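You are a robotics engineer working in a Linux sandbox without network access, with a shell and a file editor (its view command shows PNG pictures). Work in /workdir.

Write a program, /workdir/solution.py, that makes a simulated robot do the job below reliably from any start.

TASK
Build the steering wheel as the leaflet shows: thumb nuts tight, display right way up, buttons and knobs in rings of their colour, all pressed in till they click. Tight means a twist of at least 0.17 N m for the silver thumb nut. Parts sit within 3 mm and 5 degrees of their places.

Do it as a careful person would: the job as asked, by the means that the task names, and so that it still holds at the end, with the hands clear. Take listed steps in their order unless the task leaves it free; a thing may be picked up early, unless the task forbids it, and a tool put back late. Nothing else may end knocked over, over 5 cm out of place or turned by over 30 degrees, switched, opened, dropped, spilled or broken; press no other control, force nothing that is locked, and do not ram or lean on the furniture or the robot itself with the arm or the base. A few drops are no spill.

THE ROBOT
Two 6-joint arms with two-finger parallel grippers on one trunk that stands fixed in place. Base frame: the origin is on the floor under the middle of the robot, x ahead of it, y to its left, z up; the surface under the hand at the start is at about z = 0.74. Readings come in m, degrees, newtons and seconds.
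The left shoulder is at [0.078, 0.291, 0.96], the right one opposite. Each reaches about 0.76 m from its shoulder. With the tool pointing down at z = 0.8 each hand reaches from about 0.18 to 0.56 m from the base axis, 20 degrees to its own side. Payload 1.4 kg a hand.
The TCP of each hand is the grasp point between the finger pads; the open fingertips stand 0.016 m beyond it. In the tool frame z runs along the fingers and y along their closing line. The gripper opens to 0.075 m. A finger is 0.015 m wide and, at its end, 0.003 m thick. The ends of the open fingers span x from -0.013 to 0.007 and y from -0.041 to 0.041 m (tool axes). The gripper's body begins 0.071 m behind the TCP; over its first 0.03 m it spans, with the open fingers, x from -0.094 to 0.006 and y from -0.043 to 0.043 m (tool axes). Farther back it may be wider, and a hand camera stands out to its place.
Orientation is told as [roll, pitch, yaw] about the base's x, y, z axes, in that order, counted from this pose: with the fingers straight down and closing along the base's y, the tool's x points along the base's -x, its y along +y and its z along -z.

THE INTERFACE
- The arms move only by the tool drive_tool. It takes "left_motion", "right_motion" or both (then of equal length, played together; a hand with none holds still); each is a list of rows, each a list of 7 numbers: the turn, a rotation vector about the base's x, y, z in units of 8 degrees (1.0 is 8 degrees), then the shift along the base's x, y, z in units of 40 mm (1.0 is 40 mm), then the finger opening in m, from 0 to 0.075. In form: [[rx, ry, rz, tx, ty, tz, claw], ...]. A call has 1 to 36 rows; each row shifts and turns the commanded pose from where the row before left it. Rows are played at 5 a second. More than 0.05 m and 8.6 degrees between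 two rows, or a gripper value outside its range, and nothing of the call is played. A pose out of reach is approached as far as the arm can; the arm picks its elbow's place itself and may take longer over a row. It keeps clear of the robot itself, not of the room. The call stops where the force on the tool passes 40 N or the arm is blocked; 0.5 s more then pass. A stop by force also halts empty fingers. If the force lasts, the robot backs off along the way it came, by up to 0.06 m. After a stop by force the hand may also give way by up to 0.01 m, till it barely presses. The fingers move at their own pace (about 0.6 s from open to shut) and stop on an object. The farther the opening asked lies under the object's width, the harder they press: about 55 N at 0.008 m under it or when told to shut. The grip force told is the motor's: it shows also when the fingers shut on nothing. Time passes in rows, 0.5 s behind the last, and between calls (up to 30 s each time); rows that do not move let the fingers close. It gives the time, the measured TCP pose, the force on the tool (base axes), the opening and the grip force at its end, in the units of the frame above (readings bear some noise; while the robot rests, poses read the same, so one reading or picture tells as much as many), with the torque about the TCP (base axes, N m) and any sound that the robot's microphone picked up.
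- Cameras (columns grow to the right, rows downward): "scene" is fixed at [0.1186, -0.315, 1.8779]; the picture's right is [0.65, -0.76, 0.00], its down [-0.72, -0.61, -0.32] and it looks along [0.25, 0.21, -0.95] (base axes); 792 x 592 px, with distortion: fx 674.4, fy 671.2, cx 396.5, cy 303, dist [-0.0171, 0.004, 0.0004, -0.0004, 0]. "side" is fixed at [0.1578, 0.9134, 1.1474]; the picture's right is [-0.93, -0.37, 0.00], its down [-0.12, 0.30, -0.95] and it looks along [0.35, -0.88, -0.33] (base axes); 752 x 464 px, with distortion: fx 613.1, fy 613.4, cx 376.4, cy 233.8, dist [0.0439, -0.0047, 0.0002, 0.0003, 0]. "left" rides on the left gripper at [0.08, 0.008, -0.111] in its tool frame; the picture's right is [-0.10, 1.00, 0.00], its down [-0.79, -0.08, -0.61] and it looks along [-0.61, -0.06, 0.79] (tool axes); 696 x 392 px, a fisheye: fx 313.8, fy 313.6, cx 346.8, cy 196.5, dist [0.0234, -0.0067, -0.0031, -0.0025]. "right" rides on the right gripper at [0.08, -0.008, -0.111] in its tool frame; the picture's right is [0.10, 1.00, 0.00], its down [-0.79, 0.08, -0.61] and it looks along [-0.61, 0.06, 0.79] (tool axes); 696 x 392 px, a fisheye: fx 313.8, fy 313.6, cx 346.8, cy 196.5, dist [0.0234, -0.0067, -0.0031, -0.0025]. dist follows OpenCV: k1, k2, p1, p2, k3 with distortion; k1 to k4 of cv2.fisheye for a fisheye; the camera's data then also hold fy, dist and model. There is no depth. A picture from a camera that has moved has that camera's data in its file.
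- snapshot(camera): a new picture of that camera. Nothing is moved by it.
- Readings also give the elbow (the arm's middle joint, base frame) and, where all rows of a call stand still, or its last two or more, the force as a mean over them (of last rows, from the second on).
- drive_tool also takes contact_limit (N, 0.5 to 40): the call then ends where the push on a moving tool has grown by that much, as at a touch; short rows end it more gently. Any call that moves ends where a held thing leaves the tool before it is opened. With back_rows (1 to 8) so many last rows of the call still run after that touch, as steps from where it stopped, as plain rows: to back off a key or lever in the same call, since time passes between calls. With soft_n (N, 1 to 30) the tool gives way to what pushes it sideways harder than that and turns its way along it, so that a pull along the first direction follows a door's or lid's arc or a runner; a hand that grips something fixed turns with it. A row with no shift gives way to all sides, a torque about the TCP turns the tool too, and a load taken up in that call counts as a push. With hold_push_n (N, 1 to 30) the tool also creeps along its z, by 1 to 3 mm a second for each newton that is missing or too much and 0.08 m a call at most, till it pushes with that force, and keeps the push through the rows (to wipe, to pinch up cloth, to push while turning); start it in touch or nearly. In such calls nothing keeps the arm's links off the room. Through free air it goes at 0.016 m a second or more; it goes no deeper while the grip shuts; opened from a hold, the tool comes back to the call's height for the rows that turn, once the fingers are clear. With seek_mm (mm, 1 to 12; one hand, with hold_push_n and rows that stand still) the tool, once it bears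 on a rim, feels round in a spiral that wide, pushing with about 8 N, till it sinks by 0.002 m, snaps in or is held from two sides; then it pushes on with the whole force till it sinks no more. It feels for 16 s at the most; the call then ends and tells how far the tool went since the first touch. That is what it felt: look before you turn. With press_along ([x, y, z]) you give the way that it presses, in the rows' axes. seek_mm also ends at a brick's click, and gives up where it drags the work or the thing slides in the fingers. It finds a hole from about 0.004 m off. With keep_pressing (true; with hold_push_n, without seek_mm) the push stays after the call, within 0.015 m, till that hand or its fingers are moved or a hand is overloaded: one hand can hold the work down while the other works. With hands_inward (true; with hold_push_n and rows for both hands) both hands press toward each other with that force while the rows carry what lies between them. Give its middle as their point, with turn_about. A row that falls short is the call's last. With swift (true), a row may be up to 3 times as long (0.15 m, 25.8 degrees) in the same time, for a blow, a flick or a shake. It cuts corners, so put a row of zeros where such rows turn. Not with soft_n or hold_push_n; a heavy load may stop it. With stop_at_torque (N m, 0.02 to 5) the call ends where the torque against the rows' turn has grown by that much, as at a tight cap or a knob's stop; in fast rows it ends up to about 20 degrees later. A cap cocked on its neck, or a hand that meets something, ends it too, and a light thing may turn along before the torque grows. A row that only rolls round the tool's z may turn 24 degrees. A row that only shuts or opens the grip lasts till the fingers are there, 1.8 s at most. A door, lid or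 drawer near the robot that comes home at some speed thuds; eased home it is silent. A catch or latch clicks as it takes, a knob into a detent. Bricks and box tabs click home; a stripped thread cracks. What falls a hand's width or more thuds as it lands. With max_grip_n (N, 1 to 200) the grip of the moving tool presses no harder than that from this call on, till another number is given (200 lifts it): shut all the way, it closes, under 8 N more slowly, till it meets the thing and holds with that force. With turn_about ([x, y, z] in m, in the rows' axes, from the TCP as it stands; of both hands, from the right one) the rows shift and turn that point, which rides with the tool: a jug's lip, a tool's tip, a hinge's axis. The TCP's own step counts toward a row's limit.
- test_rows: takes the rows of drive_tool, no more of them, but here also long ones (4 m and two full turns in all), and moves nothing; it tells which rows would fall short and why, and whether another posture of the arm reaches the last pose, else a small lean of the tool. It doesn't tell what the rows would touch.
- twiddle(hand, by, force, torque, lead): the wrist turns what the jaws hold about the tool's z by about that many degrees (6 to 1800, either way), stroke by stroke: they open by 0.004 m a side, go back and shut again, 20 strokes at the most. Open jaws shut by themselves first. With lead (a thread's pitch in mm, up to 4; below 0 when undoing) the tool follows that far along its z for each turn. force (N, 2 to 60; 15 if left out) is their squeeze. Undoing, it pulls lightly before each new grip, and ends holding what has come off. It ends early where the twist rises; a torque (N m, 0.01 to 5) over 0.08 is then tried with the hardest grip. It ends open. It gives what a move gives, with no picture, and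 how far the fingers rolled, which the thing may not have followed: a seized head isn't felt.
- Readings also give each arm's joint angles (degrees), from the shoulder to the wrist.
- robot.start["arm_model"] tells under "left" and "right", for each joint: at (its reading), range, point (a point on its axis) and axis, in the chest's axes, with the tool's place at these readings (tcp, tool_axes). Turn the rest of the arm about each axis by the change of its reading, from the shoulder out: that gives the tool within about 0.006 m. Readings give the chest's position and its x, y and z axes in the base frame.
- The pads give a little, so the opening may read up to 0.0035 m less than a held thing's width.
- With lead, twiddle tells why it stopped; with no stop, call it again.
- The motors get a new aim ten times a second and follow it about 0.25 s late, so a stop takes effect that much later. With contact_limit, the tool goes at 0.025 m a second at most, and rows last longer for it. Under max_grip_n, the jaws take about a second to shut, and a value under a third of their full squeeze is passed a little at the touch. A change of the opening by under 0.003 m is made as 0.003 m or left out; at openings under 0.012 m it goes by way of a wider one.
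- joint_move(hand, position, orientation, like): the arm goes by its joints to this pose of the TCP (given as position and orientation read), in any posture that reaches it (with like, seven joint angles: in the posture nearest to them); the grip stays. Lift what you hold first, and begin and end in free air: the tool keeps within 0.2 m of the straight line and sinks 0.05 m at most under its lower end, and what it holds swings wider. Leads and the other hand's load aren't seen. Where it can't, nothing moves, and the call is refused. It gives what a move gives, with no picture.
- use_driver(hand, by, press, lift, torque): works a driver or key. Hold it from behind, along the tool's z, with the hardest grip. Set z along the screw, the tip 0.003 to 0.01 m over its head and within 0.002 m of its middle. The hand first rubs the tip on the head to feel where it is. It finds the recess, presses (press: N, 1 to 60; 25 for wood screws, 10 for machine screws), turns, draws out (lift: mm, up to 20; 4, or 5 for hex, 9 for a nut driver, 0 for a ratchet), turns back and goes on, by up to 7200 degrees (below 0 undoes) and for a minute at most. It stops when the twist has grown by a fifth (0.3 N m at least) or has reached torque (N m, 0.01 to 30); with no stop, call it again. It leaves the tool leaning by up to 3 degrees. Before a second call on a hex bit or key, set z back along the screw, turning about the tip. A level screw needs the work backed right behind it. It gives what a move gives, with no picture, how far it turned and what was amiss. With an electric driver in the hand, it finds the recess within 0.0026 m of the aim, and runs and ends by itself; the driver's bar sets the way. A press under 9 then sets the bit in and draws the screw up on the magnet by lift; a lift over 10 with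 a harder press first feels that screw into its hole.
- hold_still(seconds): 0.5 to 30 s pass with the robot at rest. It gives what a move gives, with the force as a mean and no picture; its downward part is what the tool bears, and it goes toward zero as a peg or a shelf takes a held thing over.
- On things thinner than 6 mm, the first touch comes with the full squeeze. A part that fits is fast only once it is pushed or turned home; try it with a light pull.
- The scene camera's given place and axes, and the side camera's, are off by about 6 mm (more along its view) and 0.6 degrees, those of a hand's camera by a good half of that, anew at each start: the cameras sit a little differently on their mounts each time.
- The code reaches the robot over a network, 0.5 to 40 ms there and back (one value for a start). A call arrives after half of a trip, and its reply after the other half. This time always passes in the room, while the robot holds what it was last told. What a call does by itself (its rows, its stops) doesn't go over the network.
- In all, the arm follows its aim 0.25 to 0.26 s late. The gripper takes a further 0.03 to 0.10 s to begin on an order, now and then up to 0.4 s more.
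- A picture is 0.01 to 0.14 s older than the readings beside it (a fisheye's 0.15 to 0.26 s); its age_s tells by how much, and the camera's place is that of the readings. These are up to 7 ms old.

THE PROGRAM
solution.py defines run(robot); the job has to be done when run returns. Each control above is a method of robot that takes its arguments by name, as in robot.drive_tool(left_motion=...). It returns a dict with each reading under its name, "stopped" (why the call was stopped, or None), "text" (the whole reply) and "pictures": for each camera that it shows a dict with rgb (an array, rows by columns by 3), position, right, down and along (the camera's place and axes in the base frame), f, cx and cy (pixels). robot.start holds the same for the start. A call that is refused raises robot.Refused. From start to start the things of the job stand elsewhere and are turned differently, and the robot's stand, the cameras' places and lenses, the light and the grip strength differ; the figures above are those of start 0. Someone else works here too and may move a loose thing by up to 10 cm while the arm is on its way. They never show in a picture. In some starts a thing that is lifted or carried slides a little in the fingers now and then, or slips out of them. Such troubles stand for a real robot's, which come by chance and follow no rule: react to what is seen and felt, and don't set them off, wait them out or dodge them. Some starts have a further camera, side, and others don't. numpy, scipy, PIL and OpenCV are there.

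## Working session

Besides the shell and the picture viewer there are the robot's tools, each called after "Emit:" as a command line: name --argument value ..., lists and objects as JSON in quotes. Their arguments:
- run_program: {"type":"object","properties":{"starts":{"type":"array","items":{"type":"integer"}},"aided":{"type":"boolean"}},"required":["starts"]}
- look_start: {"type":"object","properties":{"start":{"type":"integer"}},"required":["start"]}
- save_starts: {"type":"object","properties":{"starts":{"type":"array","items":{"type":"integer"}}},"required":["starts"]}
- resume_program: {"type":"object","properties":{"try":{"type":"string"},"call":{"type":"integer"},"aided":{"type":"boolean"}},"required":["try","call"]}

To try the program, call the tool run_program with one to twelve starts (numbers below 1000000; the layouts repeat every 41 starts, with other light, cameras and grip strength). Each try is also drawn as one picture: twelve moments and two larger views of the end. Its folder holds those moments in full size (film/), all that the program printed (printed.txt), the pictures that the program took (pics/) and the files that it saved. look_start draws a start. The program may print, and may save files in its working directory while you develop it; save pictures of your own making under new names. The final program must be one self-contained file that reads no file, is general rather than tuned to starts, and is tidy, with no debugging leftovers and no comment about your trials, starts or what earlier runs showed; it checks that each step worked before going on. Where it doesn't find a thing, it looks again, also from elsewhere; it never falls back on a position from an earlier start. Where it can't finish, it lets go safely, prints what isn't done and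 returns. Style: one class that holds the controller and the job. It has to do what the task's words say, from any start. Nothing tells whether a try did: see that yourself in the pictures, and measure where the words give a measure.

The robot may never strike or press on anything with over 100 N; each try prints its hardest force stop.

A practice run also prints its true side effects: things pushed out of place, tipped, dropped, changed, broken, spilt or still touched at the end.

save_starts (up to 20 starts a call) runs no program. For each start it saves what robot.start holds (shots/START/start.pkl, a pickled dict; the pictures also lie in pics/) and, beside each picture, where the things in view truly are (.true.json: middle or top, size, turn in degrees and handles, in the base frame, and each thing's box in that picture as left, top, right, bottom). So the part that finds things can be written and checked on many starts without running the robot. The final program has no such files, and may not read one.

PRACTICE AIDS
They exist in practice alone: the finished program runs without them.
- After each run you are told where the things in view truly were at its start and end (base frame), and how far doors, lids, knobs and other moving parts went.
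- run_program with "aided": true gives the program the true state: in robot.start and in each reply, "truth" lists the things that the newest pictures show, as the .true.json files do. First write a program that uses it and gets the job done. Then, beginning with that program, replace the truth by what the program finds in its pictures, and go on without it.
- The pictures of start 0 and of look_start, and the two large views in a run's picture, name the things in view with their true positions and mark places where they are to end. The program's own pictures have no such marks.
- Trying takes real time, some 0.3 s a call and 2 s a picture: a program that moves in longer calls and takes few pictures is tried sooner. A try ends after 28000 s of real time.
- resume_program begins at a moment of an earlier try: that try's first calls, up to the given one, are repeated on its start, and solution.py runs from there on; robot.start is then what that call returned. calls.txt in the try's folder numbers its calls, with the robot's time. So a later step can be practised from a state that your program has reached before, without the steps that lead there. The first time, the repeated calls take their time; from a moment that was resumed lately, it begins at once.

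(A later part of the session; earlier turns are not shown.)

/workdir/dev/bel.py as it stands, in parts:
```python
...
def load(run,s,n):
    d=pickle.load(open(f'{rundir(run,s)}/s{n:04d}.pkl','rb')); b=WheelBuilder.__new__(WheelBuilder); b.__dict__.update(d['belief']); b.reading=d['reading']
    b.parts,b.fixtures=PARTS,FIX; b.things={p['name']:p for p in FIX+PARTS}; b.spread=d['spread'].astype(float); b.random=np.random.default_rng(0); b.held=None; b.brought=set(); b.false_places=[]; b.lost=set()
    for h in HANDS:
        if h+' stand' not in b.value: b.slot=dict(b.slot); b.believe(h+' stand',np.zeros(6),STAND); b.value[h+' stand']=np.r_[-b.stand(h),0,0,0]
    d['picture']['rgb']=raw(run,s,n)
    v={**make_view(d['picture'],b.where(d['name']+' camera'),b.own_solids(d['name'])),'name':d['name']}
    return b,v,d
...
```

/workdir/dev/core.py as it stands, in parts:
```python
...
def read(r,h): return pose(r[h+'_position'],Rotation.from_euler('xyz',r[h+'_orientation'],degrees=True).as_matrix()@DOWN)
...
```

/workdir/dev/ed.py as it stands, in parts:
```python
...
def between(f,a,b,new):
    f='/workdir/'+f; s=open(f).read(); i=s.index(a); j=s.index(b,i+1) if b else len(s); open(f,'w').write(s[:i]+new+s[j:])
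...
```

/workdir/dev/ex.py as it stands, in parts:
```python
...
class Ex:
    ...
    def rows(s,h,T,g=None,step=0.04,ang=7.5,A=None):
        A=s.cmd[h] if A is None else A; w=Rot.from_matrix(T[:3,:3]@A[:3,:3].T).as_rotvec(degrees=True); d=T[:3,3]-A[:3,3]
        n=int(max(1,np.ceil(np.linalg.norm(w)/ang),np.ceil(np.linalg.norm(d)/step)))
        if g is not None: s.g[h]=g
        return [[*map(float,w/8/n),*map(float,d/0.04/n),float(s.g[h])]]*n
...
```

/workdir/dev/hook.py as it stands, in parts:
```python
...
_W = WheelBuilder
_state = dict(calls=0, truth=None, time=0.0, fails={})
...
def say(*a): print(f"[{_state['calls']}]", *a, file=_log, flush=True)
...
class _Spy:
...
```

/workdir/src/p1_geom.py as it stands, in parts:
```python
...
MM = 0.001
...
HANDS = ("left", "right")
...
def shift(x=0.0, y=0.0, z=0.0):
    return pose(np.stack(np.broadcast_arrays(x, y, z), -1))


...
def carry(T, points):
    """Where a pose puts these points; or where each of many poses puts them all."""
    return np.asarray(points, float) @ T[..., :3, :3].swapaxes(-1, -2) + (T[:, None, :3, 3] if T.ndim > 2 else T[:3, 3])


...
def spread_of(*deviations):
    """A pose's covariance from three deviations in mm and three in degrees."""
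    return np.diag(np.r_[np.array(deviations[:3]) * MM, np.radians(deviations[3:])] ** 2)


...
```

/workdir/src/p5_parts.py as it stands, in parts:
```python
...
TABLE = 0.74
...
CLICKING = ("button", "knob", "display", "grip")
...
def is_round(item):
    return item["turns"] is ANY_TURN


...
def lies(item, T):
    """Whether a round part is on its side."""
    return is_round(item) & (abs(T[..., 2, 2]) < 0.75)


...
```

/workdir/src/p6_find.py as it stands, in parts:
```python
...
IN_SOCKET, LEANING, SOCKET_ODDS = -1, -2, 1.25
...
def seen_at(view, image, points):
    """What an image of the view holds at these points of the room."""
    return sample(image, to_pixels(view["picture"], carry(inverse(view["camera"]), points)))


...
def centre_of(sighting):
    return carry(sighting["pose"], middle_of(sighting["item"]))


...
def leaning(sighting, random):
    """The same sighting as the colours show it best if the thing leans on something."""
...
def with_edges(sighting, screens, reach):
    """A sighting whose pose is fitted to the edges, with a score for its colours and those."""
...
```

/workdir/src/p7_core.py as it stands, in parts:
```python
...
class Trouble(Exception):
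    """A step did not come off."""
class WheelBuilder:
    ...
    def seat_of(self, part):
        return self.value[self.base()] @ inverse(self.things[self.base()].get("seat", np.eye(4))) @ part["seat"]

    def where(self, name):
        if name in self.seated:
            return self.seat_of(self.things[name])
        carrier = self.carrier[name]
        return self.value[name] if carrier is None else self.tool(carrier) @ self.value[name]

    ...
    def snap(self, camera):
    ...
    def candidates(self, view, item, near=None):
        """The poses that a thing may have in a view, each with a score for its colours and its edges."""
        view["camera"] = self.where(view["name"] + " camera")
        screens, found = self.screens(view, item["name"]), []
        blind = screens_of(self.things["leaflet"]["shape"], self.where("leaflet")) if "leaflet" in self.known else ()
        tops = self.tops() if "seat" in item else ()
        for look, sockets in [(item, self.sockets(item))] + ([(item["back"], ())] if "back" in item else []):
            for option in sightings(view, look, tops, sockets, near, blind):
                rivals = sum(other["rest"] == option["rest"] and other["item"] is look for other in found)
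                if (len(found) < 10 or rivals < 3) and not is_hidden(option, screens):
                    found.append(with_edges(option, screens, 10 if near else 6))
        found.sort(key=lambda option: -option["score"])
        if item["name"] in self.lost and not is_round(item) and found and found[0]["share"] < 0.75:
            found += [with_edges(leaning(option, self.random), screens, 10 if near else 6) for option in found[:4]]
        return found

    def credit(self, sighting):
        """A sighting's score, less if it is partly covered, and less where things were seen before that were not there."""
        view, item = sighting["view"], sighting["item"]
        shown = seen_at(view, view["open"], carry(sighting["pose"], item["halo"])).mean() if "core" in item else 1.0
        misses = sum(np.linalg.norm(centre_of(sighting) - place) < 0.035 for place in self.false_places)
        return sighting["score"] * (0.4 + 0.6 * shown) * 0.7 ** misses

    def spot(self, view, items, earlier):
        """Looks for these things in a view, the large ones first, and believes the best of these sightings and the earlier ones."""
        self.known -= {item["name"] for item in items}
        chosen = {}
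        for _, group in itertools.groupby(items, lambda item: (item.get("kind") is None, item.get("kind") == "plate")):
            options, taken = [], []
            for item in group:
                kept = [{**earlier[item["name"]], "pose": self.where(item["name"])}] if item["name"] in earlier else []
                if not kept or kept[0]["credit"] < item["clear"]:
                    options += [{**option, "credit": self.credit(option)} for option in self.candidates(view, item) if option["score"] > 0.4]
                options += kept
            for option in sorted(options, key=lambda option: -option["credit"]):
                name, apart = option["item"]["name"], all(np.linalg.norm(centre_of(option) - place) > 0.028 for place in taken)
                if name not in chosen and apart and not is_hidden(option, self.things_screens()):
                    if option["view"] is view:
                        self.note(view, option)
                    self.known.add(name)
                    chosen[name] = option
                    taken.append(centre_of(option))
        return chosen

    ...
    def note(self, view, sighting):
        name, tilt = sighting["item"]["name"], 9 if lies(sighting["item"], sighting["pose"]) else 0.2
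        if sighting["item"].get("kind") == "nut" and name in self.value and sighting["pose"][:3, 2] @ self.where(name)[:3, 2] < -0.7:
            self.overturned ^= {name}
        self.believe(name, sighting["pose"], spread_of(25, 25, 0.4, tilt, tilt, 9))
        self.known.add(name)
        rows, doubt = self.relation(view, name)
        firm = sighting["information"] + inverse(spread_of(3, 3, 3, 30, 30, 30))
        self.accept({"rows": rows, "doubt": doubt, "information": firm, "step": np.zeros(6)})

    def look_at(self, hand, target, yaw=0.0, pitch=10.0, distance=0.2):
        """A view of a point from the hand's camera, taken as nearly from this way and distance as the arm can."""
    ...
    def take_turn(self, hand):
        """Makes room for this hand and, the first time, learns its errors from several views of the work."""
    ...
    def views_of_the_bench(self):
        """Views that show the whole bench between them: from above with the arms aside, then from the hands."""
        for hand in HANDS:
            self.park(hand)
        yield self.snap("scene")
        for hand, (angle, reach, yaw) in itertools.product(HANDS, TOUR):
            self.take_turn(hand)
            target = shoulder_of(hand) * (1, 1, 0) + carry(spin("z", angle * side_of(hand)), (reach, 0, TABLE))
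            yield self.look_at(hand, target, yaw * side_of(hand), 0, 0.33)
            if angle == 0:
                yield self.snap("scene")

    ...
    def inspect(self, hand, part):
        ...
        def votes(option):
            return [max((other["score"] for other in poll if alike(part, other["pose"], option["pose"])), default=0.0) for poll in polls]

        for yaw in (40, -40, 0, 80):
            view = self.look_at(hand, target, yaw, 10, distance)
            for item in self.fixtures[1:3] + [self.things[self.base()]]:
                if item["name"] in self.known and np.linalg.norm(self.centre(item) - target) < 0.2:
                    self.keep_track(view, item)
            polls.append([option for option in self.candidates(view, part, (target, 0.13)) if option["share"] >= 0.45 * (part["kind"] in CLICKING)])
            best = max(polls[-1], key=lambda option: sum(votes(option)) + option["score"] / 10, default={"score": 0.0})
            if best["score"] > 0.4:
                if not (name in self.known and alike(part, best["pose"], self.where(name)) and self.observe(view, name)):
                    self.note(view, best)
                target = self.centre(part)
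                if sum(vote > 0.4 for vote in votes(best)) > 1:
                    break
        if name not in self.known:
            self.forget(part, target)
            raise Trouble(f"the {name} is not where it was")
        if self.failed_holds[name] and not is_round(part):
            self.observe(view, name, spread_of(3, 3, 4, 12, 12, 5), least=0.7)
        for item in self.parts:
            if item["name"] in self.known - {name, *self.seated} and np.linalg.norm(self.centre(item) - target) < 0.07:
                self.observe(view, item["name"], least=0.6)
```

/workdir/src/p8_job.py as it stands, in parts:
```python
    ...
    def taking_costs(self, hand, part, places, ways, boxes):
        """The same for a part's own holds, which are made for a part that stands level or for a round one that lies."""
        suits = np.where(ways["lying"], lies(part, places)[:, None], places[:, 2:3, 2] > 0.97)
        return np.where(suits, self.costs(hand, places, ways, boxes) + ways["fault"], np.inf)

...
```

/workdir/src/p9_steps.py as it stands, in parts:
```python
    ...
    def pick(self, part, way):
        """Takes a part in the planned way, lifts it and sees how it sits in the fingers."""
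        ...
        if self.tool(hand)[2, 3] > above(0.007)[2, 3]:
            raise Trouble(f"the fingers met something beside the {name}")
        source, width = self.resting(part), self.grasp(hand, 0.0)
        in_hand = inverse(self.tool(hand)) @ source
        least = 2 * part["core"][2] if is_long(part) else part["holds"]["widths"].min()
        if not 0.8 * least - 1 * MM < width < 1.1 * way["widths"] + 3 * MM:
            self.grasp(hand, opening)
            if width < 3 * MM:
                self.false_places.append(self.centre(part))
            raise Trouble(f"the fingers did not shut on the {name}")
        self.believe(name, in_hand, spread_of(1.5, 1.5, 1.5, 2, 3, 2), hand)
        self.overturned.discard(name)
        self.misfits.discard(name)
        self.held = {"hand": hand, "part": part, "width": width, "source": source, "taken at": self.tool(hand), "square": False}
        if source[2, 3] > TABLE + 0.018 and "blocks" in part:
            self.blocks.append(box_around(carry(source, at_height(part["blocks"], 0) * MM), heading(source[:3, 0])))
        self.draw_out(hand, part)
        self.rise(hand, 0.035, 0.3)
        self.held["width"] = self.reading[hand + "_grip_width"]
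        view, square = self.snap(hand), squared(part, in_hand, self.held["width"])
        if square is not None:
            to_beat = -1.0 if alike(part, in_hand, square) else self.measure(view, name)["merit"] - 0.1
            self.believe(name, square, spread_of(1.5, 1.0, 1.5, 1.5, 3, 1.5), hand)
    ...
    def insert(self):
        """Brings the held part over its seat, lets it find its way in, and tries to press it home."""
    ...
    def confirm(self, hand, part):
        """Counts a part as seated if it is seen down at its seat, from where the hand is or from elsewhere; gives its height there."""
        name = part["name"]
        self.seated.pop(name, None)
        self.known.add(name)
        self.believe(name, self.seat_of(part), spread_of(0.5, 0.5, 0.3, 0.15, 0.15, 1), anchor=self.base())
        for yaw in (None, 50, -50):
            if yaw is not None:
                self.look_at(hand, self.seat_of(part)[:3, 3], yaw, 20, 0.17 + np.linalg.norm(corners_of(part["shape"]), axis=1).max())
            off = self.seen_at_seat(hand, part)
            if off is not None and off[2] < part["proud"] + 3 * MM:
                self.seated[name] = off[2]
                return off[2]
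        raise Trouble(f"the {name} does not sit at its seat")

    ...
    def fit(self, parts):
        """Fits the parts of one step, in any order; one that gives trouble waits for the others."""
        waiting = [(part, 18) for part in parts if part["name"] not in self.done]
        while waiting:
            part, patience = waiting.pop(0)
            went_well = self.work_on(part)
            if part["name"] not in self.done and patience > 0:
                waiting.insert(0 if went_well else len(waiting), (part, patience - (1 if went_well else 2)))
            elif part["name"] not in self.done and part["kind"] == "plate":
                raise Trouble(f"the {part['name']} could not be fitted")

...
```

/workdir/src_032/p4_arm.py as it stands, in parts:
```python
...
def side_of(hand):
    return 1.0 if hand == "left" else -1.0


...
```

View /workdir/v/a.png

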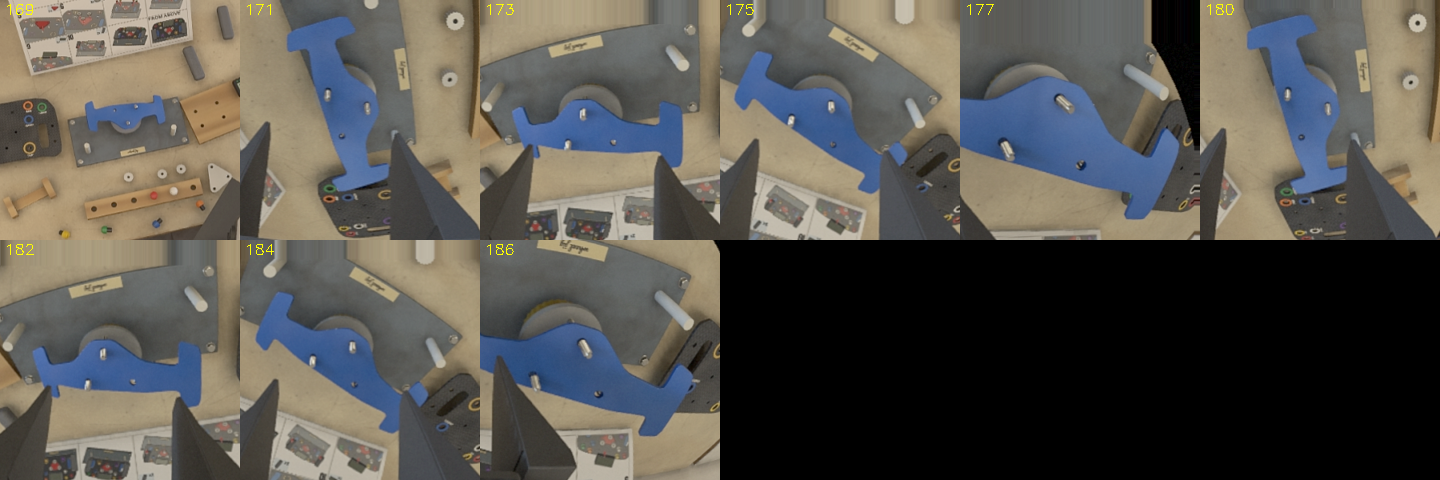

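```bash
cd /workdir; cat > /tmp/e6.py <<'EOF'
import sys; sys.path.insert(0,'dev'); from ed import *
sub(P7,'''            found += [with_edges(leaning(option, self.random), screens, 10 if near else 6) for option in found[:4]]
''','''            starts = found[:4] + [{**found[0], "pose": self.where(item["name"])}] * bool(near)
            found += [with_edges(leaning(option, self.random), screens, 10 if near else 6) for option in starts]
''')
between(P7,'    def credit(self','    def spot(','''    def trust(self, sighting):
        """Below 1 where things were seen before that were not there or could not be taken, and on a round part's own ring."""
        item, centre = sighting["item"], centre_of(sighting)
        rings = [self.seat_of(item)[:3, 3]] if is_round(item) and "wheel plate" in self.seated and sighting["rest"] != IN_SOCKET else []
        holds = [hold[:3, 3] for _, hold in self.failed_holds[item["name"]]]
        return np.prod([factor for places, factor in ((self.false_places, 0.7), (holds + rings, 0.8))
                        for place in places if np.linalg.norm(centre - place) < 0.035])

    def credit(self, sighting):
        """A sighting's score, less if it is partly covered or not to be trusted."""
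        view, item = sighting["view"], sighting["item"]
        shown = seen_at(view, view["open"], carry(sighting["pose"], item["halo"])).mean() if "core" in item else 1.0
        return sighting["score"] * (0.4 + 0.6 * shown) * self.trust(sighting)

''')
sub(P7,'''        name, tilt = sighting["item"]["name"], 9 if lies(sighting["item"], sighting["pose"]) else 0.2
''','''        name, leans = sighting["item"]["name"], sighting["rest"] == LEANING
        tilt = 9 if leans or lies(sighting["item"], sighting["pose"]) else 0.2
''')
sub(P7,'spread_of(25, 25, 0.4, tilt, tilt, 9)','spread_of(25, 25, 8 if leans else 0.4, tilt, tilt, 9)')
sub(P7,'''            polls.append([option for option in self.candidates(view, part, (target, 0.13)) if option["share"] >= 0.45 * (part["kind"] in CLICKING)])
''','''            polls.append([{**option, "score": option["score"] * self.trust(option)} for option in self.candidates(view, part, (target, 0.13))
                          if option["share"] >= 0.45 * (part["kind"] in CLICKING)])
''')
sub(P7,'if self.failed_holds[name] and not is_round(part):','if (self.failed_holds[name] or name in self.lost) and not is_round(part):')
sub(P7,'''        yield self.snap("scene")
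        for hand, (angle''','''        yield self.snap("scene")
        for hand, ahead in itertools.product(HANDS, (0.065, -0.02) * ("wheel plate" in self.seated)):
            self.take_turn(hand)
            yield self.look_at(hand, carry(self.where("jig"), (-0.1 * side_of(hand), ahead, 0)), -70 * side_of(hand), 25, 0.22)
        for hand, (angle''')
sub(P7,'then from the hands."""','then under the wheel and all round."""')
sub(P8,'''        """The same for a part's own holds, which are made for a part that stands level or for a round one that lies."""
        suits = np.where(ways["lying"], lies(part, places)[:, None], places[:, 2:3, 2] > 0.97)''','''        """The same for a part's own holds, which are made for a part that stands about level or for a round one that lies."""
        suits = np.where(ways["lying"], lies(part, places)[:, None], places[:, 2:3, 2] > (0.97 if "core" in part else 0.8))''')
sub(P9,'if source[2, 3] > TABLE + 0.018 and "blocks" in part:','if source[2, 3] > TABLE + 0.018 and source[2, 2] > 0.995 and "blocks" in part:')
sub(P9,'''        raise Trouble(f"the {name} does not sit at its seat")''','''        self.false_places.append(self.centre(part))
        raise Trouble(f"the {name} does not sit at its seat")''')
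sub(P9,'(part, 18) for part','(part, 24) for part')
sub('dev/bel.py','b.lost=set()','b.lost=set(); b.failed_holds={n:[] for n in b.things}')
EOF
python /tmp/e6.py; grep -n "trust" src/*.py | cut -c1-150; cat dev/probe/flip.py; cat dev/smoke.py | head -60
```

```text
src/p3_vision.py:142:        trust = total / (total + 0.15)
src/p3_vision.py:144:        weight = trust / max(width, 1.0) ** 2
src/p3_vision.py:148:    return step[:6], information, trust
src/p3_vision.py:163:        step, information, trust = settle_edges(table, prior, step_between(fitted, T), widths)
src/p3_vision.py:165:    return {"pose": fitted, "information": information, "share": float(trust.mean() / 0.85), "count": len(trust)}
src/p7_core.py:284:    def trust(self, sighting):
src/p7_core.py:293:        """A sighting's score, less if it is partly covered or not to be trusted."""
src/p7_core.py:296:        return sighting["score"] * (0.4 + 0.6 * shown) * self.trust(sighting)
src/p7_core.py:363:    def distrust(self, hand):
src/p7_core.py:420:            polls.append([{**option, "score": option["score"] * self.trust(option)} for option in self.candidates(view, part, (targ
src/p8_job.py:14:    def drive(self, hand, path, trust=0.0, **options):
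src/p8_job.py:22:                trust = 1.0
src/p8_job.py:24:        self.aim[hand] = nudge(path[-1], trust * step_between(path[-1], told_tool(self.reading, hand)))
src/p8_job.py:33:    def glide(self, hand, T, pace=0.12, trust=0.7, **options):
src/p8_job.py:37:        return self.drive(hand, path + path[-1:], trust, **options)
src/p9_steps.py:189:                self.distrust(hand)
src/p9_steps.py:298:        def swing(start, end, opening, wait, pace=rate, trust=0.0, **options):
src/p9_steps.py:301:            shares = np.r_[np.zeros(wait), eased(abs(end - start) / pace), [1.0, 1.0] * (trust > 0)]
src/p9_steps.py:302:            lifts = np.where(np.arange(len(shares)) < len(shares) - 2, 4 * MM * (trust > 0), 0.0)
src/p9_steps.py:304:            self.drive(hand, path, trust, swift=True, **options)
src/p9_steps.py:310:            swing(yaw, steps[0], 0.036, 2, trust=0.4)
src/p9_steps.py:334:            swing(yaw, middle + half, 0.036, 2, trust=0.4)
def _upright(b, part):
    for k in range(6):
        if part['name'] in b.known:
            try: b.locate(part, True)
            except Trouble: continue
            say('STATE', part['name'], show(b.where(part['name'])).round())
            if b.where(part['name'])[2, 2] > .97: return
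        b.work_on(part, True)
def _flip(b, part):
    name = part['name']; F = pose(part['core']) @ spin('x', 180) @ pose(-part['core'])
    for k in range(3):
        b.work_on(part, True); b.locate(part, True); T = b.resting(part)
        ways = rough_holds(part, T @ F, TABLE); ways['poses'] = F @ ways['poses']
        o = [(c.min(), h, c.argmin()) for h in HANDS for c in [b.costs(h, T[None], ways, b.obstacles([name]))[0] + ways['fault']]]
        c, h, i = min(o); say('FLIP', c, h, showtool(T @ ways['poses'][i]).round())
        if c < 0 and T[2, 2] > .97: break
    b.take_turn(h); b.pick(part, {**some(ways, i), 'hand': h})
    P = b.free_places(part); P = np.concatenate([P @ shift(z=.04) @ spin('y', a) for a in (107, -107)])
    c = b.costs(h, P, b.load_way(), b.obstacles())[:, 0]; say('FLIP place', c.min(), showtool(b.load_at(P[c.argmin()])).round())
    b.lay_down(P[c.argmin()])
def _build(b):
    b.survey()
    for n in ('right grip', 'left grip'): _upright(b, b.things[n])
    for n in ('display', 'left grip'):
        if b.attempt(_flip, b, b.things[n]): _upright(b, b.things[n])
        elif b.held: b.attempt(b.recover)
_W.build = _build
"""runs the job against a perfect stand-in robot without pictures"""
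import sys,os,pickle,glob,json,time
os.makedirs('/tmp/smoke',exist_ok=True); os.chdir('/tmp/smoke')
exec(compile(''.join(open(f).read() for f in sorted(glob.glob('/workdir/src/p*.py')))+'\n'+open('/workdir/dev/hook.py').read(),'src','exec'))
PICS=False
def truth(s):
    seen={}
    for f in sorted(glob.glob(f'/workdir/shots/{s}/pics/*.true.json')):
        d=json.load(open(f))
        for t in (d if isinstance(d,list) else d['things']): seen[(t['name'],tuple(t['centre']))]=t
    return list(seen.values())
class Fake:
    class Refused(Exception): pass
    def __init__(s,st): s.start=st; s.T={h:told_tool(st,h) for h in HANDS}; s.w={h:.075 for h in HANDS}; s.t=0; s.b=None; s.n=0; s.worst=9
    def drive_tool(s,**k):
        h='left' if 'left_motion' in k else 'right'; m=3 if k.get('swift') else 1; r={'stopped':None}
        assert 1<=len(k[h+'_motion'])<=36
        for row in k[h+'_motion']:
            row=np.array(row); assert np.linalg.norm(row[:3])*8<8.6*m and np.linalg.norm(row[3:6])*.04<.05*m and 0<=row[6]<=.075,row
            s.T[h]=nudge(s.T[h],np.r_[row[3:6]*.04,np.radians(row[:3]*8)]); s.w[h]=row[6]; s.t+=.2
            if joint_room(arm_angles(h,s.T[h]))<-1: say('BEYOND',np.degrees(arm_angles(h,s.T[h])))
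        s.t+=.5
        if len(k[h+'_motion'])==3 and not np.any(np.abs(k[h+'_motion'][2][:6])>1e-9) and s.b.pressing: r['heard']='snap'
        for g in HANDS:
            r[g+'_position']=s.T[g][:3,3]; r[g+'_orientation']=Rotation.from_matrix((s.T[g]@TOOL_DOWN)[:3,:3]).as_euler('xyz',degrees=True)
            r[g+'_grip_width']=(.021 if .012<s.w[g]<.02 else s.w[g]) if s.w[g]>0 else s.want; r[g+'_gripper_force']=24; r[g+'_contact_force']=[0,0,0]; r[g+'_torque']=[0,0,.5*(0<s.w[g]<.016)]
        r['time']=s.t; s.last=r; return r
    def hold_still(s,seconds): return {k:v for k,v in s.last.items() if k!='heard'}
def world(s,yaw0=180):
    st=pickle.load(open(f'/workdir/shots/{s}/start.pkl','rb')); f=Fake(st); f.want=.02; b=WheelBuilder(f); out,b.bare=pickle.load(open(f'/workdir/dev/worlds/world{s}.pkl','rb')); L=truth(s)
    if 'jig' not in out:
        J={0:(.487,-.043),8:(.44,-.11),12:(.49,-.05),20:(.44,-.14),21:(.44,-.04),24:(.44,.0),33:(.49,-.1),37:(.44,-.1),34:(.49,0)}[s]; out['jig']=shift(*J,TABLE)@spin('z',-90)
    for n,d in (('rack',shift(0,-.198)),('tray',shift(.31,.01)),('leaflet',shift(0,.195)@b.fixtures[3]['rests'][0])): out.setdefault(n,out['jig']@d)
    for p in b.parts:
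        n=p['name']
        if n not in NAMES: continue
        t=[t for t in L if t['name']==NAMES[n][0]][int(n[-1])-1 if 'nut' in n else 0]
        if t['tilt']>30: out[n]=pose(t['centre'])@spin('z',t['yaw']+yaw0)@spin('y',t['tilt'])@shift(z=-.0005)
        else: out[n]=pose(t['centre'])@spin('z',t['yaw'])@pose(-np.array(NAMES[n][1])*MM)
    b.known=set(out)
    for n,P in out.items(): b.believe(n,P,spread_of(1,1,1,1,1,1))
    b.snap=lambda c:{'name':c}; b.observe=lambda *a,**k:True; b.measure=lambda *a,**k:{'merit':1.0}
    b.inspect=lambda h,p:b.look_at(h,b.centre(p)); b.search=lambda items:None
    b.seen_at_seat=lambda h,p:np.r_[0,0,.0065*(p['kind']=='nut' and p['name'] not in b.efforts),0,0,0]; b.height_over_seat=lambda:0.0
    pick=b.pick
    def pick2(p,w):
        f.want=(w['widths'] if 'lying' in w else p['holds']['widths'][0] if not is_round(p) or abs(w['poses'][2,1])<.6 else w['widths'])-.001; pick(p,w)
    b.pick=pick2; f.b=b; b.pressing=False; press=b.press
    def press2(h,n,m): b.pressing=True; press(h,n,m); b.pressing=False
    b.press=press2; b.touch_down=lambda h,d: b.glide(h,shift(z=-min(d,.012))@b.tool(h))
    return b
if __name__=='__main__':
    for s in sys.argv[1:]:
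        _log=open(f'log{s}.txt','w'); _state['fails']={}; t=time.time(); b=world(int(s)); b.run(); print(s,'robot time %.0f'%b.reading['time'],'calls',_state['calls'],'cpu %.0f'%(time.time()-t),flush=True)
```

```bash
cd /workdir; sed -i 's/def trust(self, sighting)/def discount(self, sighting)/; s/self\.trust(/self.discount(/' src/p7_core.py; cat > dev/probe/drop.py <<'EOF'
# practice of the recovery: the fingers open by themselves on the way to the seat
_drop = dict(names=None, armed=False)
_ins, _getattr = _W.insert, _Spy.__getattr__
def _insert(b):
    if _drop['names'] is None:
        r = _drop['rng'] = np.random.default_rng(int(abs(sum(b.robot.start['left_position']) + b.robot.start['right_position'][1]) * 1e6))
        N = [p['name'] for p in b.parts]; pick = lambda L, n: list(r.choice(L, n, replace=False))
        _drop['names'] = set(pick(N[:4], 1) + pick(N[4:7], 1) + pick(N[7:13], 2) + pick(N[13:15], 1) + pick(N[15:], 2)); say('DROPS', _drop['names'])
    name = b.held['part']['name']
    if name in _drop['names']: _drop['names'].discard(name); _drop['armed'] = True
    return _ins(b)
_W.insert = _insert
def _getattr2(s, name):
    f = _getattr(s, name)
    def call(**kw):
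        if name != 'drive_tool' or not _drop['armed']: return f(**kw)
        _drop['armed'] = False; (key, rows), = kw.items(); rows = np.array(rows)
        way = np.cumsum(np.linalg.norm(rows[:, 3:6], axis=1)); share = _drop['rng'].uniform(.45, 1.0)
        k = max(min(int(np.searchsorted(way, share * way[-1])), len(rows) - 2), 0); rows = rows[:k + 2]
        rows[k:, 6] = min(_state['b'].held['width'] + .02, .075); say('DROP', _state['b'].held['part']['name'], '%.2f' % share)
        f(**{key: rows.tolist()}); r = f(**{key: [[0, 0, 0, 0, 0, .3, rows[-1, 6]], [0, 0, 0, 0, 0, 0, 0.0]] + [[0.] * 7] * 4})
        r['stopped'] = 'probe'
        return r
    return call
_Spy.__getattr__ = _getattr2
_tighten = _W.tighten
def _tighten2(b, part):
    if part['name'] == 'thumb nut 3' or b.seated[part['name']] < 2 * MM: return _tighten(b, part)
    part['seat'] = shift(z=6.5 * MM) @ part['seat']
_W.tighten = _tighten2
EOF
cat build.py; grep -c . runs/032_start19/log.txt; grep "====" runs/032_start19/log.txt | awk '{printf "%s %s %s; ", $1,$3,$4}'; echo; timeout 500 python dev/smoke.py 18 37
```

```text
import sys,glob,base64,zlib
"""build.py [dev script ... @state.pkl]: joins the sources; with a script, adds the practice hooks and that script"""
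s=''.join(open(f).read() for f in sorted(glob.glob('/workdir/src/p*.py')))
for f in sys.argv[1:]:
    if f==sys.argv[1]: s+='\n\n'+open('/workdir/dev/hook.py').read()
    if f.startswith('@'): s+='\n\nSTATE = '+repr(base64.b64encode(zlib.compress(open(f[1:],'rb').read())))+'\n'
    elif '=' in f: s+='\n'+f+'\n'
    elif f!='-': s+='\n\n'+open(f).read()
open('/workdir/solution.py','w').write(s)
1699
[18] left grip; [45] paddle bar; [79] spacer t155; [118] spacer t221; [154] wheel plate; [185] clamp plate; [219] thumb nut; [307] thumb nut; [415] thumb nut; [497] white button; [528] white button; [562] blue button; [584] blue button; [621] yellow button; [656] orange button; [679] orange button; [714] red button; [756] green button; [779] green button; [813] purple knob; [868] gold knob; [912] display t1914; [938] display t1957; [988] display t2046; [1047] display t2144; [1077] display t2211; [1143] left grip; [1181] right grip; [1205] right grip; [1231] right grip; 
The steering wheel is built.
18 robot time 1234 calls 546 cpu 62
The steering wheel is built.
37 robot time 1197 calls 1090 cpu 108
```

```bash
cd /workdir; python build.py dev/probe/drop.py MAXFAIL=6 && python -c "import ast;ast.parse(open('solution.py').read())"
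```

```text
(no output)
```

Emit:
run_program --starts '[39,46,47,48,51,53,55,56,58,59,60,61]' --aided true

```text
start 39: the program ran to its end; ended at 571 s after 288 calls; force stops 0; side effects: none; picture: runs/033_start39/film.png
truly, at the start (base frame, m): shift paddle bar middle [0.45, 0.254, 0.764], turned -82.0 degrees; wheel spacer middle [0.708, -0.089, 0.747], turned 174.0 degrees; steering wheel plate middle [0.646, 0.154, 0.764], turned -96.0 degrees; clamp plate middle [0.38, -0.256, 0.744], turned 170.0 degrees; silver thumb nut middle [0.487, 0.007, 0.746], turned 173.0 degrees; silver thumb nut middle [0.471, -0.042, 0.746], turned -99.0 degrees; silver thumb nut middle [0.467, -0.122, 0.746], turned -36.0 degrees; red push button middle [0.317, -0.06, 0.749], turned -140.0 degrees; yellow push button middle [0.436, 0.102, 0.749], turned -74.0 degrees; white push button middle [0.339, -0.164, 0.749], turned -93.0 degrees; green push button middle [0.388, 0.027, 0.758], turned -90.0 degrees; orange push button middle [0.506, -0.239, 0.749], turned 133.0 degrees; blue push button middle [0.444, 0.03, 0.749], turned -150.0 degrees; purple rotary knob middle [0.467, -0.313, 0.751], turned 126.0 degrees; gold rotary knob middle [0.51, -0.489, 0.751], turned 61.0 degrees; dash display middle [0.698, -0.36, 0.756], turned -73.0 degrees
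truly, at the end (base frame, m): shift paddle bar middle [0.589, 0.099, 0.768], turned -88.0 degrees; wheel spacer middle [0.691, -0.135, 0.747], turned 175.0 degrees; steering wheel plate middle [0.646, 0.154, 0.764], turned -96.0 degrees; clamp plate middle [0.38, -0.256, 0.744], turned 170.0 degrees; silver thumb nut middle [0.487, 0.007, 0.746], turned 173.0 degrees; silver thumb nut middle [0.471, -0.042, 0.746], turned -99.0 degrees; silver thumb nut middle [0.467, -0.122, 0.746], turned -36.0 degrees; red push button middle [0.317, -0.06, 0.749], turned -140.0 degrees; yellow push button middle [0.436, 0.102, 0.749], turned -74.0 degrees; white push button middle [0.339, -0.164, 0.749], turned -93.0 degrees; green push button middle [0.388, 0.027, 0.758], turned -90.0 degrees; orange push button middle [0.506, -0.239, 0.749], turned 133.0 degrees; blue push button middle [0.444, 0.03, 0.749], turned -150.0 degrees; purple rotary knob middle [0.467, -0.313, 0.751], turned 126.0 degrees; gold rotary knob middle [0.51, -0.489, 0.751], turned 61.0 degrees; dash display middle [0.697, -0.362, 0.756], turned -70.0 degrees
Trouble: the paddle bar slipped out of the fingers.
Trouble: the paddle bar is not where it was.
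Trouble: the paddle bar is not where it was.
Trouble: the paddle bar is not where it was.
Trouble: the paddle bar is not where it was.
Trouble: the paddle bar is not where it was.
Trouble: gave up on paddle bar.
Not done: paddle bar, spacer, wheel plate, clamp plate, thumb nut 1, thumb nut 2, thumb nut 3, white button, blue button, yellow button, orange button, red button, green button, purple knob, gold knob, display, left grip, right grip.

start 46: the program ran to its end; ended at 3536 s after 1863 calls; force stops 1, the hardest at 48 N; side effects: none; picture: runs/033_start46/film.png
truly, at the start (base frame, m): shift paddle bar middle [0.281, 0.182, 0.764], turned -112.0 degrees; wheel spacer middle [0.474, -0.6, 0.747], turned 71.0 degrees; steering wheel plate middle [0.511, 0.249, 0.764], turned -93.0 degrees; clamp plate middle [0.377, -0.356, 0.744], turned -61.0 degrees; silver thumb nut middle [0.366, 0.011, 0.746], turned 135.0 degrees; silver thumb nut middle [0.386, -0.093, 0.746], turned -132.0 degrees; silver thumb nut middle [0.344, -0.273, 0.746], turned 97.0 degrees; red push button middle [0.222, -0.129, 0.749], turned -85.0 degrees; yellow push button middle [0.288, 0.025, 0.758], turned -90.0 degrees; white push button middle [0.325, -0.191, 0.749], turned -58.0 degrees; green push button middle [0.235, -0.052, 0.749], turned 117.0 degrees; orange push button middle [0.389, -0.275, 0.749], turned -9.0 degrees; blue push button middle [0.327, -0.067, 0.749], turned 89.0 degrees; purple rotary knob middle [0.499, -0.417, 0.755], turned -76.0 degrees; gold rotary knob middle [0.372, -0.434, 0.751], turned 25.0 degrees; dash display middle [0.571, -0.431, 0.756], turned -76.0 degrees
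truly, at the end (base frame, m): shift paddle bar middle [0.487, -0.095, 0.782], turned -89.0 degrees; wheel spacer middle [0.479, -0.096, 0.791], turned -90.0 degrees; steering wheel plate middle [0.498, -0.096, 0.8], turned -90.0 degrees; clamp plate middle [0.479, -0.096, 0.806], turned -90.0 degrees; silver thumb nut middle [0.497, -0.122, 0.822], turned 93.0 degrees; silver thumb nut middle [0.497, -0.068, 0.822], turned -101.0 degrees; silver thumb nut middle [0.461, -0.095, 0.816], turned 101.0 degrees; red push button middle [0.552, -0.17, 0.749], turned -61.0 degrees; yellow push button middle [0.558, -0.03, 0.803], turned -131.0 degrees; white push button middle [0.522, -0.034, 0.803], turned 130.0 degrees; green push button middle [0.549, -0.194, 0.803], turned -160.0 degrees; orange push button middle [0.559, -0.16, 0.803], turned -146.0 degrees; blue push button middle [0.174, -0.063, 0.055], turned 140.0 degrees; purple rotary knob middle [0.451, -0.042, 0.805], turned -83.0 degrees; gold rotary knob middle [0.451, -0.15, 0.805], turned 70.0 degrees; dash display middle [0.549, -0.096, 0.806], turned -90.0 degrees
Trouble: the wheel plate slipped out of the fingers.
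Trouble: the wheel plate slipped out of the fingers.
Trouble: the wheel plate slipped out of the fingers.
Trouble: the thumb nut 3 slipped out of the fingers.
Trouble: the blue button slipped out of the fingers.
Trouble: the red button slipped out of the fingers.
Trouble: the blue button is not where it was.
Trouble: the red button slipped out of the fingers.
Trouble: the blue button is not where it was.
Trouble: the red button is not where it was.
Trouble: the blue button is not where it was.
Trouble: the red button is not where it was.
Trouble: the blue button is not where it was.
Trouble: the red button is not where it was.
Trouble: the blue button is not where it was.
Trouble: the red button is not where it was.
GIVE UP blue button
GIVE UP red button
Trouble: the purple knob slipped out of the fingers.
Trouble: the display slipped out of the fingers.
Trouble: the left grip slipped out of the fingers.
Trouble: the right grip does not show under the fingers.
Trouble: the right grip slipped out of the fingers.
Trouble: the right grip does not show under the fingers.
Trouble: the right grip does not show under the fingers.
Trouble: the right grip does not show under the fingers.
Trouble: the right grip does not show under the fingers.
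GIVE UP right grip
The steering wheel is built.

start 47: the program ran to its end; ended at 5196 s after 2646 calls; force stops 0; side effects: none; picture: runs/033_start47/film.png
truly, at the start (base frame, m): shift paddle bar middle [0.309, 0.341, 0.764], turned -61.0 degrees; wheel spacer middle [0.337, -0.269, 0.747], turned -162.0 degrees; steering wheel plate middle [0.532, 0.327, 0.764], turned -70.0 degrees; clamp plate middle [0.377, -0.398, 0.744], turned -2.0 degrees; silver thumb nut middle [0.375, 0.152, 0.746], turned 150.0 degrees; silver thumb nut middle [0.34, 0.011, 0.746], turned 93.0 degrees; silver thumb nut middle [0.345, -0.098, 0.746], turned -101.0 degrees; red push button middle [0.238, -0.004, 0.749], turned 94.0 degrees; yellow push button middle [0.241, 0.086, 0.749], turned 42.0 degrees; white push button middle [0.346, -0.049, 0.749], turned -151.0 degrees; green push button middle [0.319, 0.079, 0.749], turned 7.0 degrees; orange push button middle [0.324, -0.162, 0.749], turned -174.0 degrees; blue push button middle [0.22, 0.132, 0.749], turned 134.0 degrees; purple rotary knob middle [0.483, -0.311, 0.755], turned -84.0 degrees; gold rotary knob middle [0.446, -0.53, 0.751], turned 167.0 degrees; dash display middle [0.552, -0.335, 0.756], turned -84.0 degrees
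truly, at the end (base frame, m): shift paddle bar middle [0.487, 0.005, 0.782], turned -90.0 degrees; wheel spacer middle [0.479, 0.005, 0.791], turned 90.0 degrees; steering wheel plate middle [0.498, 0.004, 0.8], turned -90.0 degrees; clamp plate middle [0.48, 0.005, 0.806], turned -90.0 degrees; silver thumb nut middle [0.497, 0.032, 0.822], turned 173.0 degrees; silver thumb nut middle [0.461, 0.005, 0.816], turned 91.0 degrees; silver thumb nut middle [0.498, -0.022, 0.816], turned 106.0 degrees; red push button middle [0.549, 0.102, 0.803], turned 154.0 degrees; yellow push button middle [0.559, 0.069, 0.803], turned 147.0 degrees; white push button middle [0.382, 0.377, 0.749], turned 90.0 degrees; green push button middle [0.59, -0.012, 0.749], turned 22.0 degrees; orange push button middle [0.559, -0.061, 0.803], turned -100.0 degrees; blue push button middle [0.523, -0.058, 0.803], turned 41.0 degrees; purple rotary knob middle [0.443, 0.049, 0.813], turned -68.0 degrees; gold rotary knob middle [0.451, -0.05, 0.805], turned -131.0 degrees; dash display middle [0.549, 0.004, 0.806], turned -89.0 degrees
Trouble: the spacer slipped out of the fingers.
Trouble: the thumb nut 1 slipped out of the fingers.
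Trouble: the thumb nut 1 went on upside down.
Trouble: the thumb nut 1 does not show under the fingers.
Trouble: the thumb nut 1 is not where it was.
Trouble: the fingers met something beside the thumb nut 1.
Trouble: the thumb nut 1 does not show under the fingers.
GIVE UP thumb nut 1
Trouble: the blue button slipped out of the fingers.
Trouble: the green button slipped out of the fingers.
Trouble: no hand reaches the green button.
Trouble: no hand reaches the green button.
Trouble: the green button does not show under the fingers.
Trouble: no hand reaches the green button.
Trouble: no hand reaches the green button.
GIVE UP green button
Trouble: the purple knob slipped out of the fingers.
Trouble: the purple knob does not sit at its seat.
Trouble: the purple knob is not where it was.
Trouble: the purple knob is not where it was.
Trouble: the purple knob is not where it was.
Trouble: the purple knob is not where it was.
GIVE UP purple knob
Trouble: the display slipped out of the fingers.
Trouble: the left grip slipped out of the fingers.
Trouble: the left grip is not where it was.
Trouble: the left grip does not show under the fingers.
Trouble: the left grip is not where it was.
Trouble: the left grip is not where it was.
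Trouble: no hand reaches the left grip.
GIVE UP left grip
Trouble: the white button is not where it was.
Trouble: the fingers did not shut on the white button.
Trouble: the white button does not show under the fingers.
Trouble: the white button is not where it was.
Trouble: the white button is not where it was.
Trouble: the white button is not where it was.
GIVE UP white button
The steering wheel is built.

start 48: the program ran to its end; ended at 4836 s after 2732 calls; force stops 1, the hardest at 42 N; side effects: none; picture: runs/033_start48/film.png
truly, at the start (base frame, m): shift paddle bar middle [0.372, 0.211, 0.764], turned -90.0 degrees; wheel spacer middle [0.317, -0.322, 0.747], turned 42.0 degrees; steering wheel plate middle [0.58, 0.234, 0.764], turned -81.0 degrees; clamp plate middle [0.411, -0.363, 0.744], turned -89.0 degrees; silver thumb nut middle [0.412, 0.012, 0.746], turned -80.0 degrees; silver thumb nut middle [0.436, -0.097, 0.746], turned -95.0 degrees; silver thumb nut middle [0.416, -0.19, 0.746], turned 42.0 degrees; red push button middle [0.292, -0.047, 0.749], turned -165.0 degrees; yellow push button middle [0.451, 0.104, 0.749], turned -163.0 degrees; white push button middle [0.284, -0.247, 0.749], turned -101.0 degrees; green push button middle [0.338, -0.023, 0.758], turned -90.0 degrees; orange push button middle [0.434, -0.27, 0.749], turned -156.0 degrees; blue push button middle [0.41, -0.139, 0.749], turned -74.0 degrees; purple rotary knob middle [0.506, -0.442, 0.755], turned -96.0 degrees; gold rotary knob middle [0.406, -0.473, 0.751], turned -170.0 degrees; dash display middle [0.57, -0.479, 0.756], turned -96.0 degrees
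truly, at the end (base frame, m): shift paddle bar middle [0.536, -0.095, 0.782], turned -90.0 degrees; wheel spacer middle [0.528, -0.096, 0.791], turned -90.0 degrees; steering wheel plate middle [0.548, -0.095, 0.8], turned -92.0 degrees; clamp plate middle [0.529, -0.095, 0.806], turned -91.0 degrees; silver thumb nut middle [0.529, -0.091, 0.816], turned 92.0 degrees; silver thumb nut middle [0.547, -0.068, 0.822], turned -79.0 degrees; silver thumb nut middle [0.525, -0.139, 0.808], turned -64.0 degrees; red push button middle [0.602, 0.001, 0.803], turned 155.0 degrees; yellow push button middle [0.611, -0.032, 0.803], turned 148.0 degrees; white push button middle [0.439, -0.396, 0.749], turned 50.0 degrees; green push button middle [0.596, -0.195, 0.803], turned -119.0 degrees; orange push button middle [0.607, -0.162, 0.803], turned 51.0 degrees; blue push button middle [0.571, -0.158, 0.803], turned -131.0 degrees; purple rotary knob middle [0.502, -0.04, 0.805], turned -40.0 degrees; gold rotary knob middle [0.5, -0.148, 0.805], turned -146.0 degrees; dash display middle [0.608, -0.195, 0.752], turned -74.0 degrees
Trouble: the wheel plate slipped out of the fingers.
Trouble: the thumb nut 3 slipped out of the fingers.
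Trouble: the fingers met something beside the thumb nut 3.
Trouble: the thumb nut 3 does not sit at its seat.
Trouble: the thumb nut 3 is not where it was.
Trouble: the thumb nut 3 does not show under the fingers.
Trouble: the fingers did not shut on the thumb nut 3.
GIVE UP thumb nut 3
Trouble: the blue button slipped out of the fingers.
Trouble: the yellow button does not sit at its seat.
Trouble: the orange button slipped out of the fingers.
Trouble: the gold knob slipped out of the fingers.
Trouble: the gold knob did not click.
Trouble: the gold knob does not sit at its seat.
Trouble: the display slipped out of the fingers.
Trouble: the display does not show under the fingers.
Trouble: the display does not show under the fingers.
Trouble: the display does not show under the fingers.
Trouble: the display does not show under the fingers.
Trouble: the display does not show under the fingers.
GIVE UP display
Trouble: the left grip slipped out of the fingers.
Trouble: the right grip does not sit at its seat.
Trouble: the right grip does not show under the fingers.
Trouble: the fingers did not shut on the right grip.
Trouble: something is in the way under the right grip.
Trouble: the fingers did not shut on the right grip.
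Trouble: the right grip slipped out of the fingers.
GIVE UP right grip
Not done: white button.

start 51: the program ran to its end; ended at 2922 s after 1517 calls; force stops 0; side effects: none; picture: runs/033_start51/film.png
truly, at the start (base frame, m): shift paddle bar middle [0.329, 0.342, 0.764], turned -105.0 degrees; wheel spacer middle [0.3, -0.243, 0.747], turned 16.0 degrees; steering wheel plate middle [0.57, 0.303, 0.764], turned -66.0 degrees; clamp plate middle [0.402, -0.201, 0.744], turned -158.0 degrees; silver thumb nut middle [0.389, 0.038, 0.746], turned 140.0 degrees; silver thumb nut middle [0.435, -0.035, 0.746], turned -23.0 degrees; silver thumb nut middle [0.387, -0.036, 0.746], turned 3.0 degrees; red push button middle [0.282, -0.019, 0.749], turned 85.0 degrees; yellow push button middle [0.386, 0.183, 0.749], turned -45.0 degrees; white push button middle [0.302, -0.171, 0.749], turned 127.0 degrees; green push button middle [0.338, 0.077, 0.758], turned -90.0 degrees; orange push button middle [0.338, -0.115, 0.758], turned -90.0 degrees; blue push button middle [0.294, 0.064, 0.749], turned 80.0 degrees; purple rotary knob middle [0.513, -0.336, 0.755], turned -83.0 degrees; gold rotary knob middle [0.382, -0.47, 0.751], turned 75.0 degrees; dash display middle [0.583, -0.359, 0.756], turned -83.0 degrees
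truly, at the end (base frame, m): shift paddle bar middle [0.537, 0.004, 0.782], turned -89.0 degrees; wheel spacer middle [0.529, 0.005, 0.791], turned -90.0 degrees; steering wheel plate middle [0.548, 0.004, 0.8], turned -90.0 degrees; clamp plate middle [0.529, 0.004, 0.806], turned 91.0 degrees; silver thumb nut middle [0.547, 0.031, 0.816], turned -92.0 degrees; silver thumb nut middle [0.511, 0.005, 0.816], turned -23.0 degrees; silver thumb nut middle [0.547, -0.022, 0.822], turned 7.0 degrees; red push button middle [0.598, 0.103, 0.803], turned 151.0 degrees; yellow push button middle [0.608, 0.07, 0.803], turned -164.0 degrees; white push button middle [0.572, 0.066, 0.803], turned -165.0 degrees; green push button middle [0.599, -0.093, 0.803], turned -133.0 degrees; orange push button middle [0.609, -0.06, 0.803], turned 146.0 degrees; blue push button middle [0.573, -0.058, 0.803], turned 130.0 degrees; purple rotary knob middle [0.5, 0.058, 0.805], turned -21.0 degrees; gold rotary knob middle [0.501, -0.05, 0.805], turned -128.0 degrees; dash display middle [0.599, 0.005, 0.806], turned -90.0 degrees
Trouble: the clamp plate slipped out of the fingers.
Trouble: the thumb nut 2 slipped out of the fingers.
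Trouble: the thumb nut 2 went on upside down.
Trouble: the fingers met something beside the thumb nut 2.
Trouble: the fingers did not shut on the thumb nut 2.
Trouble: the thumb nut 2 is not where it was.
Trouble: the thumb nut 2 is not where it was.
GIVE UP thumb nut 2
Trouble: the blue button slipped out of the fingers.
Trouble: the orange button slipped out of the fingers.
Trouble: the gold knob slipped out of the fingers.
Trouble: the left grip slipped out of the fingers.
Trouble: the right grip slipped out of the fingers.
Trouble: the left grip does not go in.
Trouble: the right grip does not show under the fingers.
Trouble: the right grip does not show under the fingers.
Trouble: the right grip is not where it was.
Trouble: the right grip is not where it was.
Trouble: the right grip is not where it was.
GIVE UP right grip
Trouble: the red button does not sit at its seat.
The steering wheel is built.

start 53: the program ran to its end; ended at 4576 s after 2551 calls; force stops 0; side effects: none; picture: runs/033_start53/film.png
truly, at the start (base frame, m): shift paddle bar middle [0.291, 0.257, 0.764], turned -67.0 degrees; wheel spacer middle [0.369, -0.177, 0.747], turned 165.0 degrees; steering wheel plate middle [0.532, 0.217, 0.764], turned -101.0 degrees; clamp plate middle [0.284, -0.357, 0.744], turned -101.0 degrees; silver thumb nut middle [0.342, 0.057, 0.746], turned -109.0 degrees; silver thumb nut middle [0.341, -0.006, 0.746], turned -109.0 degrees; silver thumb nut middle [0.379, -0.109, 0.746], turned -115.0 degrees; red push button middle [0.236, -0.117, 0.749], turned -98.0 degrees; yellow push button middle [0.235, 0.084, 0.749], turned 64.0 degrees; white push button middle [0.243, -0.217, 0.749], turned -1.0 degrees; green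 push button middle [0.288, 0.027, 0.758], turned -90.0 degrees; orange push button middle [0.344, -0.261, 0.749], turned 28.0 degrees; blue push button middle [0.232, -0.048, 0.749], turned 143.0 degrees; purple rotary knob middle [0.282, -0.278, 0.751], turned 170.0 degrees; gold rotary knob middle [0.631, -0.496, 0.751], turned 76.0 degrees; dash display middle [0.503, -0.421, 0.756], turned -95.0 degrees
truly, at the end (base frame, m): shift paddle bar middle [0.487, -0.045, 0.782], turned -90.0 degrees; wheel spacer middle [0.479, -0.045, 0.791], turned -90.0 degrees; steering wheel plate middle [0.498, -0.045, 0.8], turned -90.0 degrees; clamp plate middle [0.479, -0.045, 0.806], turned -90.0 degrees; silver thumb nut middle [0.497, -0.018, 0.822], turned -143.0 degrees; silver thumb nut middle [0.461, -0.045, 0.816], turned -144.0 degrees; silver thumb nut middle [0.497, -0.072, 0.816], turned 71.0 degrees; red push button middle [0.549, 0.053, 0.803], turned 116.0 degrees; yellow push button middle [0.559, 0.021, 0.803], turned 141.0 degrees; white push button middle [0.438, 0.391, 0.749], turned -49.0 degrees; green push button middle [0.549, -0.143, 0.803], turned -139.0 degrees; orange push button middle [0.559, -0.11, 0.803], turned -169.0 degrees; blue push button middle [0.523, -0.107, 0.803], turned 72.0 degrees; purple rotary knob middle [0.451, 0.01, 0.805], turned 158.0 degrees; gold rotary knob middle [0.451, -0.098, 0.805], turned 126.0 degrees; dash display middle [0.549, -0.045, 0.806], turned -90.0 degrees
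Trouble: the wheel plate slipped out of the fingers.
Trouble: the thumb nut 1 slipped out of the fingers.
Trouble: the thumb nut 1 went on upside down.
Trouble: the thumb nut 1 is not where it was.
Trouble: the fingers met something beside the thumb nut 1.
Trouble: the fingers met something beside the thumb nut 1.
Trouble: the fingers met something beside the thumb nut 1.
GIVE UP thumb nut 1
Trouble: the white button slipped out of the fingers.
Trouble: the blue button slipped out of the fingers.
Trouble: the red button slipped out of the fingers.
Trouble: the white button slipped out of the fingers.
Trouble: the purple knob slipped out of the fingers.
Trouble: the purple knob does not go in.
Trouble: the display slipped out of the fingers.
Trouble: the display slipped out of the fingers.
Trouble: the display slipped out of the fingers.
Trouble: the right grip slipped out of the fingers.
Not done: white button.

start 55: the program ran to its end; ended at 8855 s after 4763 calls; force stops 0; side effects: wheel white on the floor; picture: runs/033_start55/film.png
truly, at the start (base frame, m): shift paddle bar middle [0.383, 0.258, 0.764], turned -120.0 degrees; wheel spacer middle [0.361, -0.236, 0.747], turned 73.0 degrees; steering wheel plate middle [0.629, 0.225, 0.764], turned -123.0 degrees; clamp plate middle [0.385, -0.517, 0.744], turned -92.0 degrees; silver thumb nut middle [0.383, 0.02, 0.746], turned 53.0 degrees; silver thumb nut middle [0.378, -0.099, 0.746], turned -101.0 degrees; silver thumb nut middle [0.38, -0.155, 0.746], turned -96.0 degrees; red push button middle [0.288, -0.119, 0.758], turned -90.0 degrees; yellow push button middle [0.232, 0.118, 0.749], turned 160.0 degrees; white push button middle [0.32, -0.046, 0.749], turned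 -86.0 degrees; green push button middle [0.285, 0.093, 0.749], turned 115.0 degrees; orange push button middle [0.238, -0.272, 0.749], turned 69.0 degrees; blue push button middle [0.231, -0.134, 0.749], turned 19.0 degrees; purple rotary knob middle [0.46, -0.427, 0.755], turned -89.0 degrees; gold rotary knob middle [0.544, -0.6, 0.751], turned 170.0 degrees; dash display middle [0.683, -0.491, 0.752], turned 32.0 degrees
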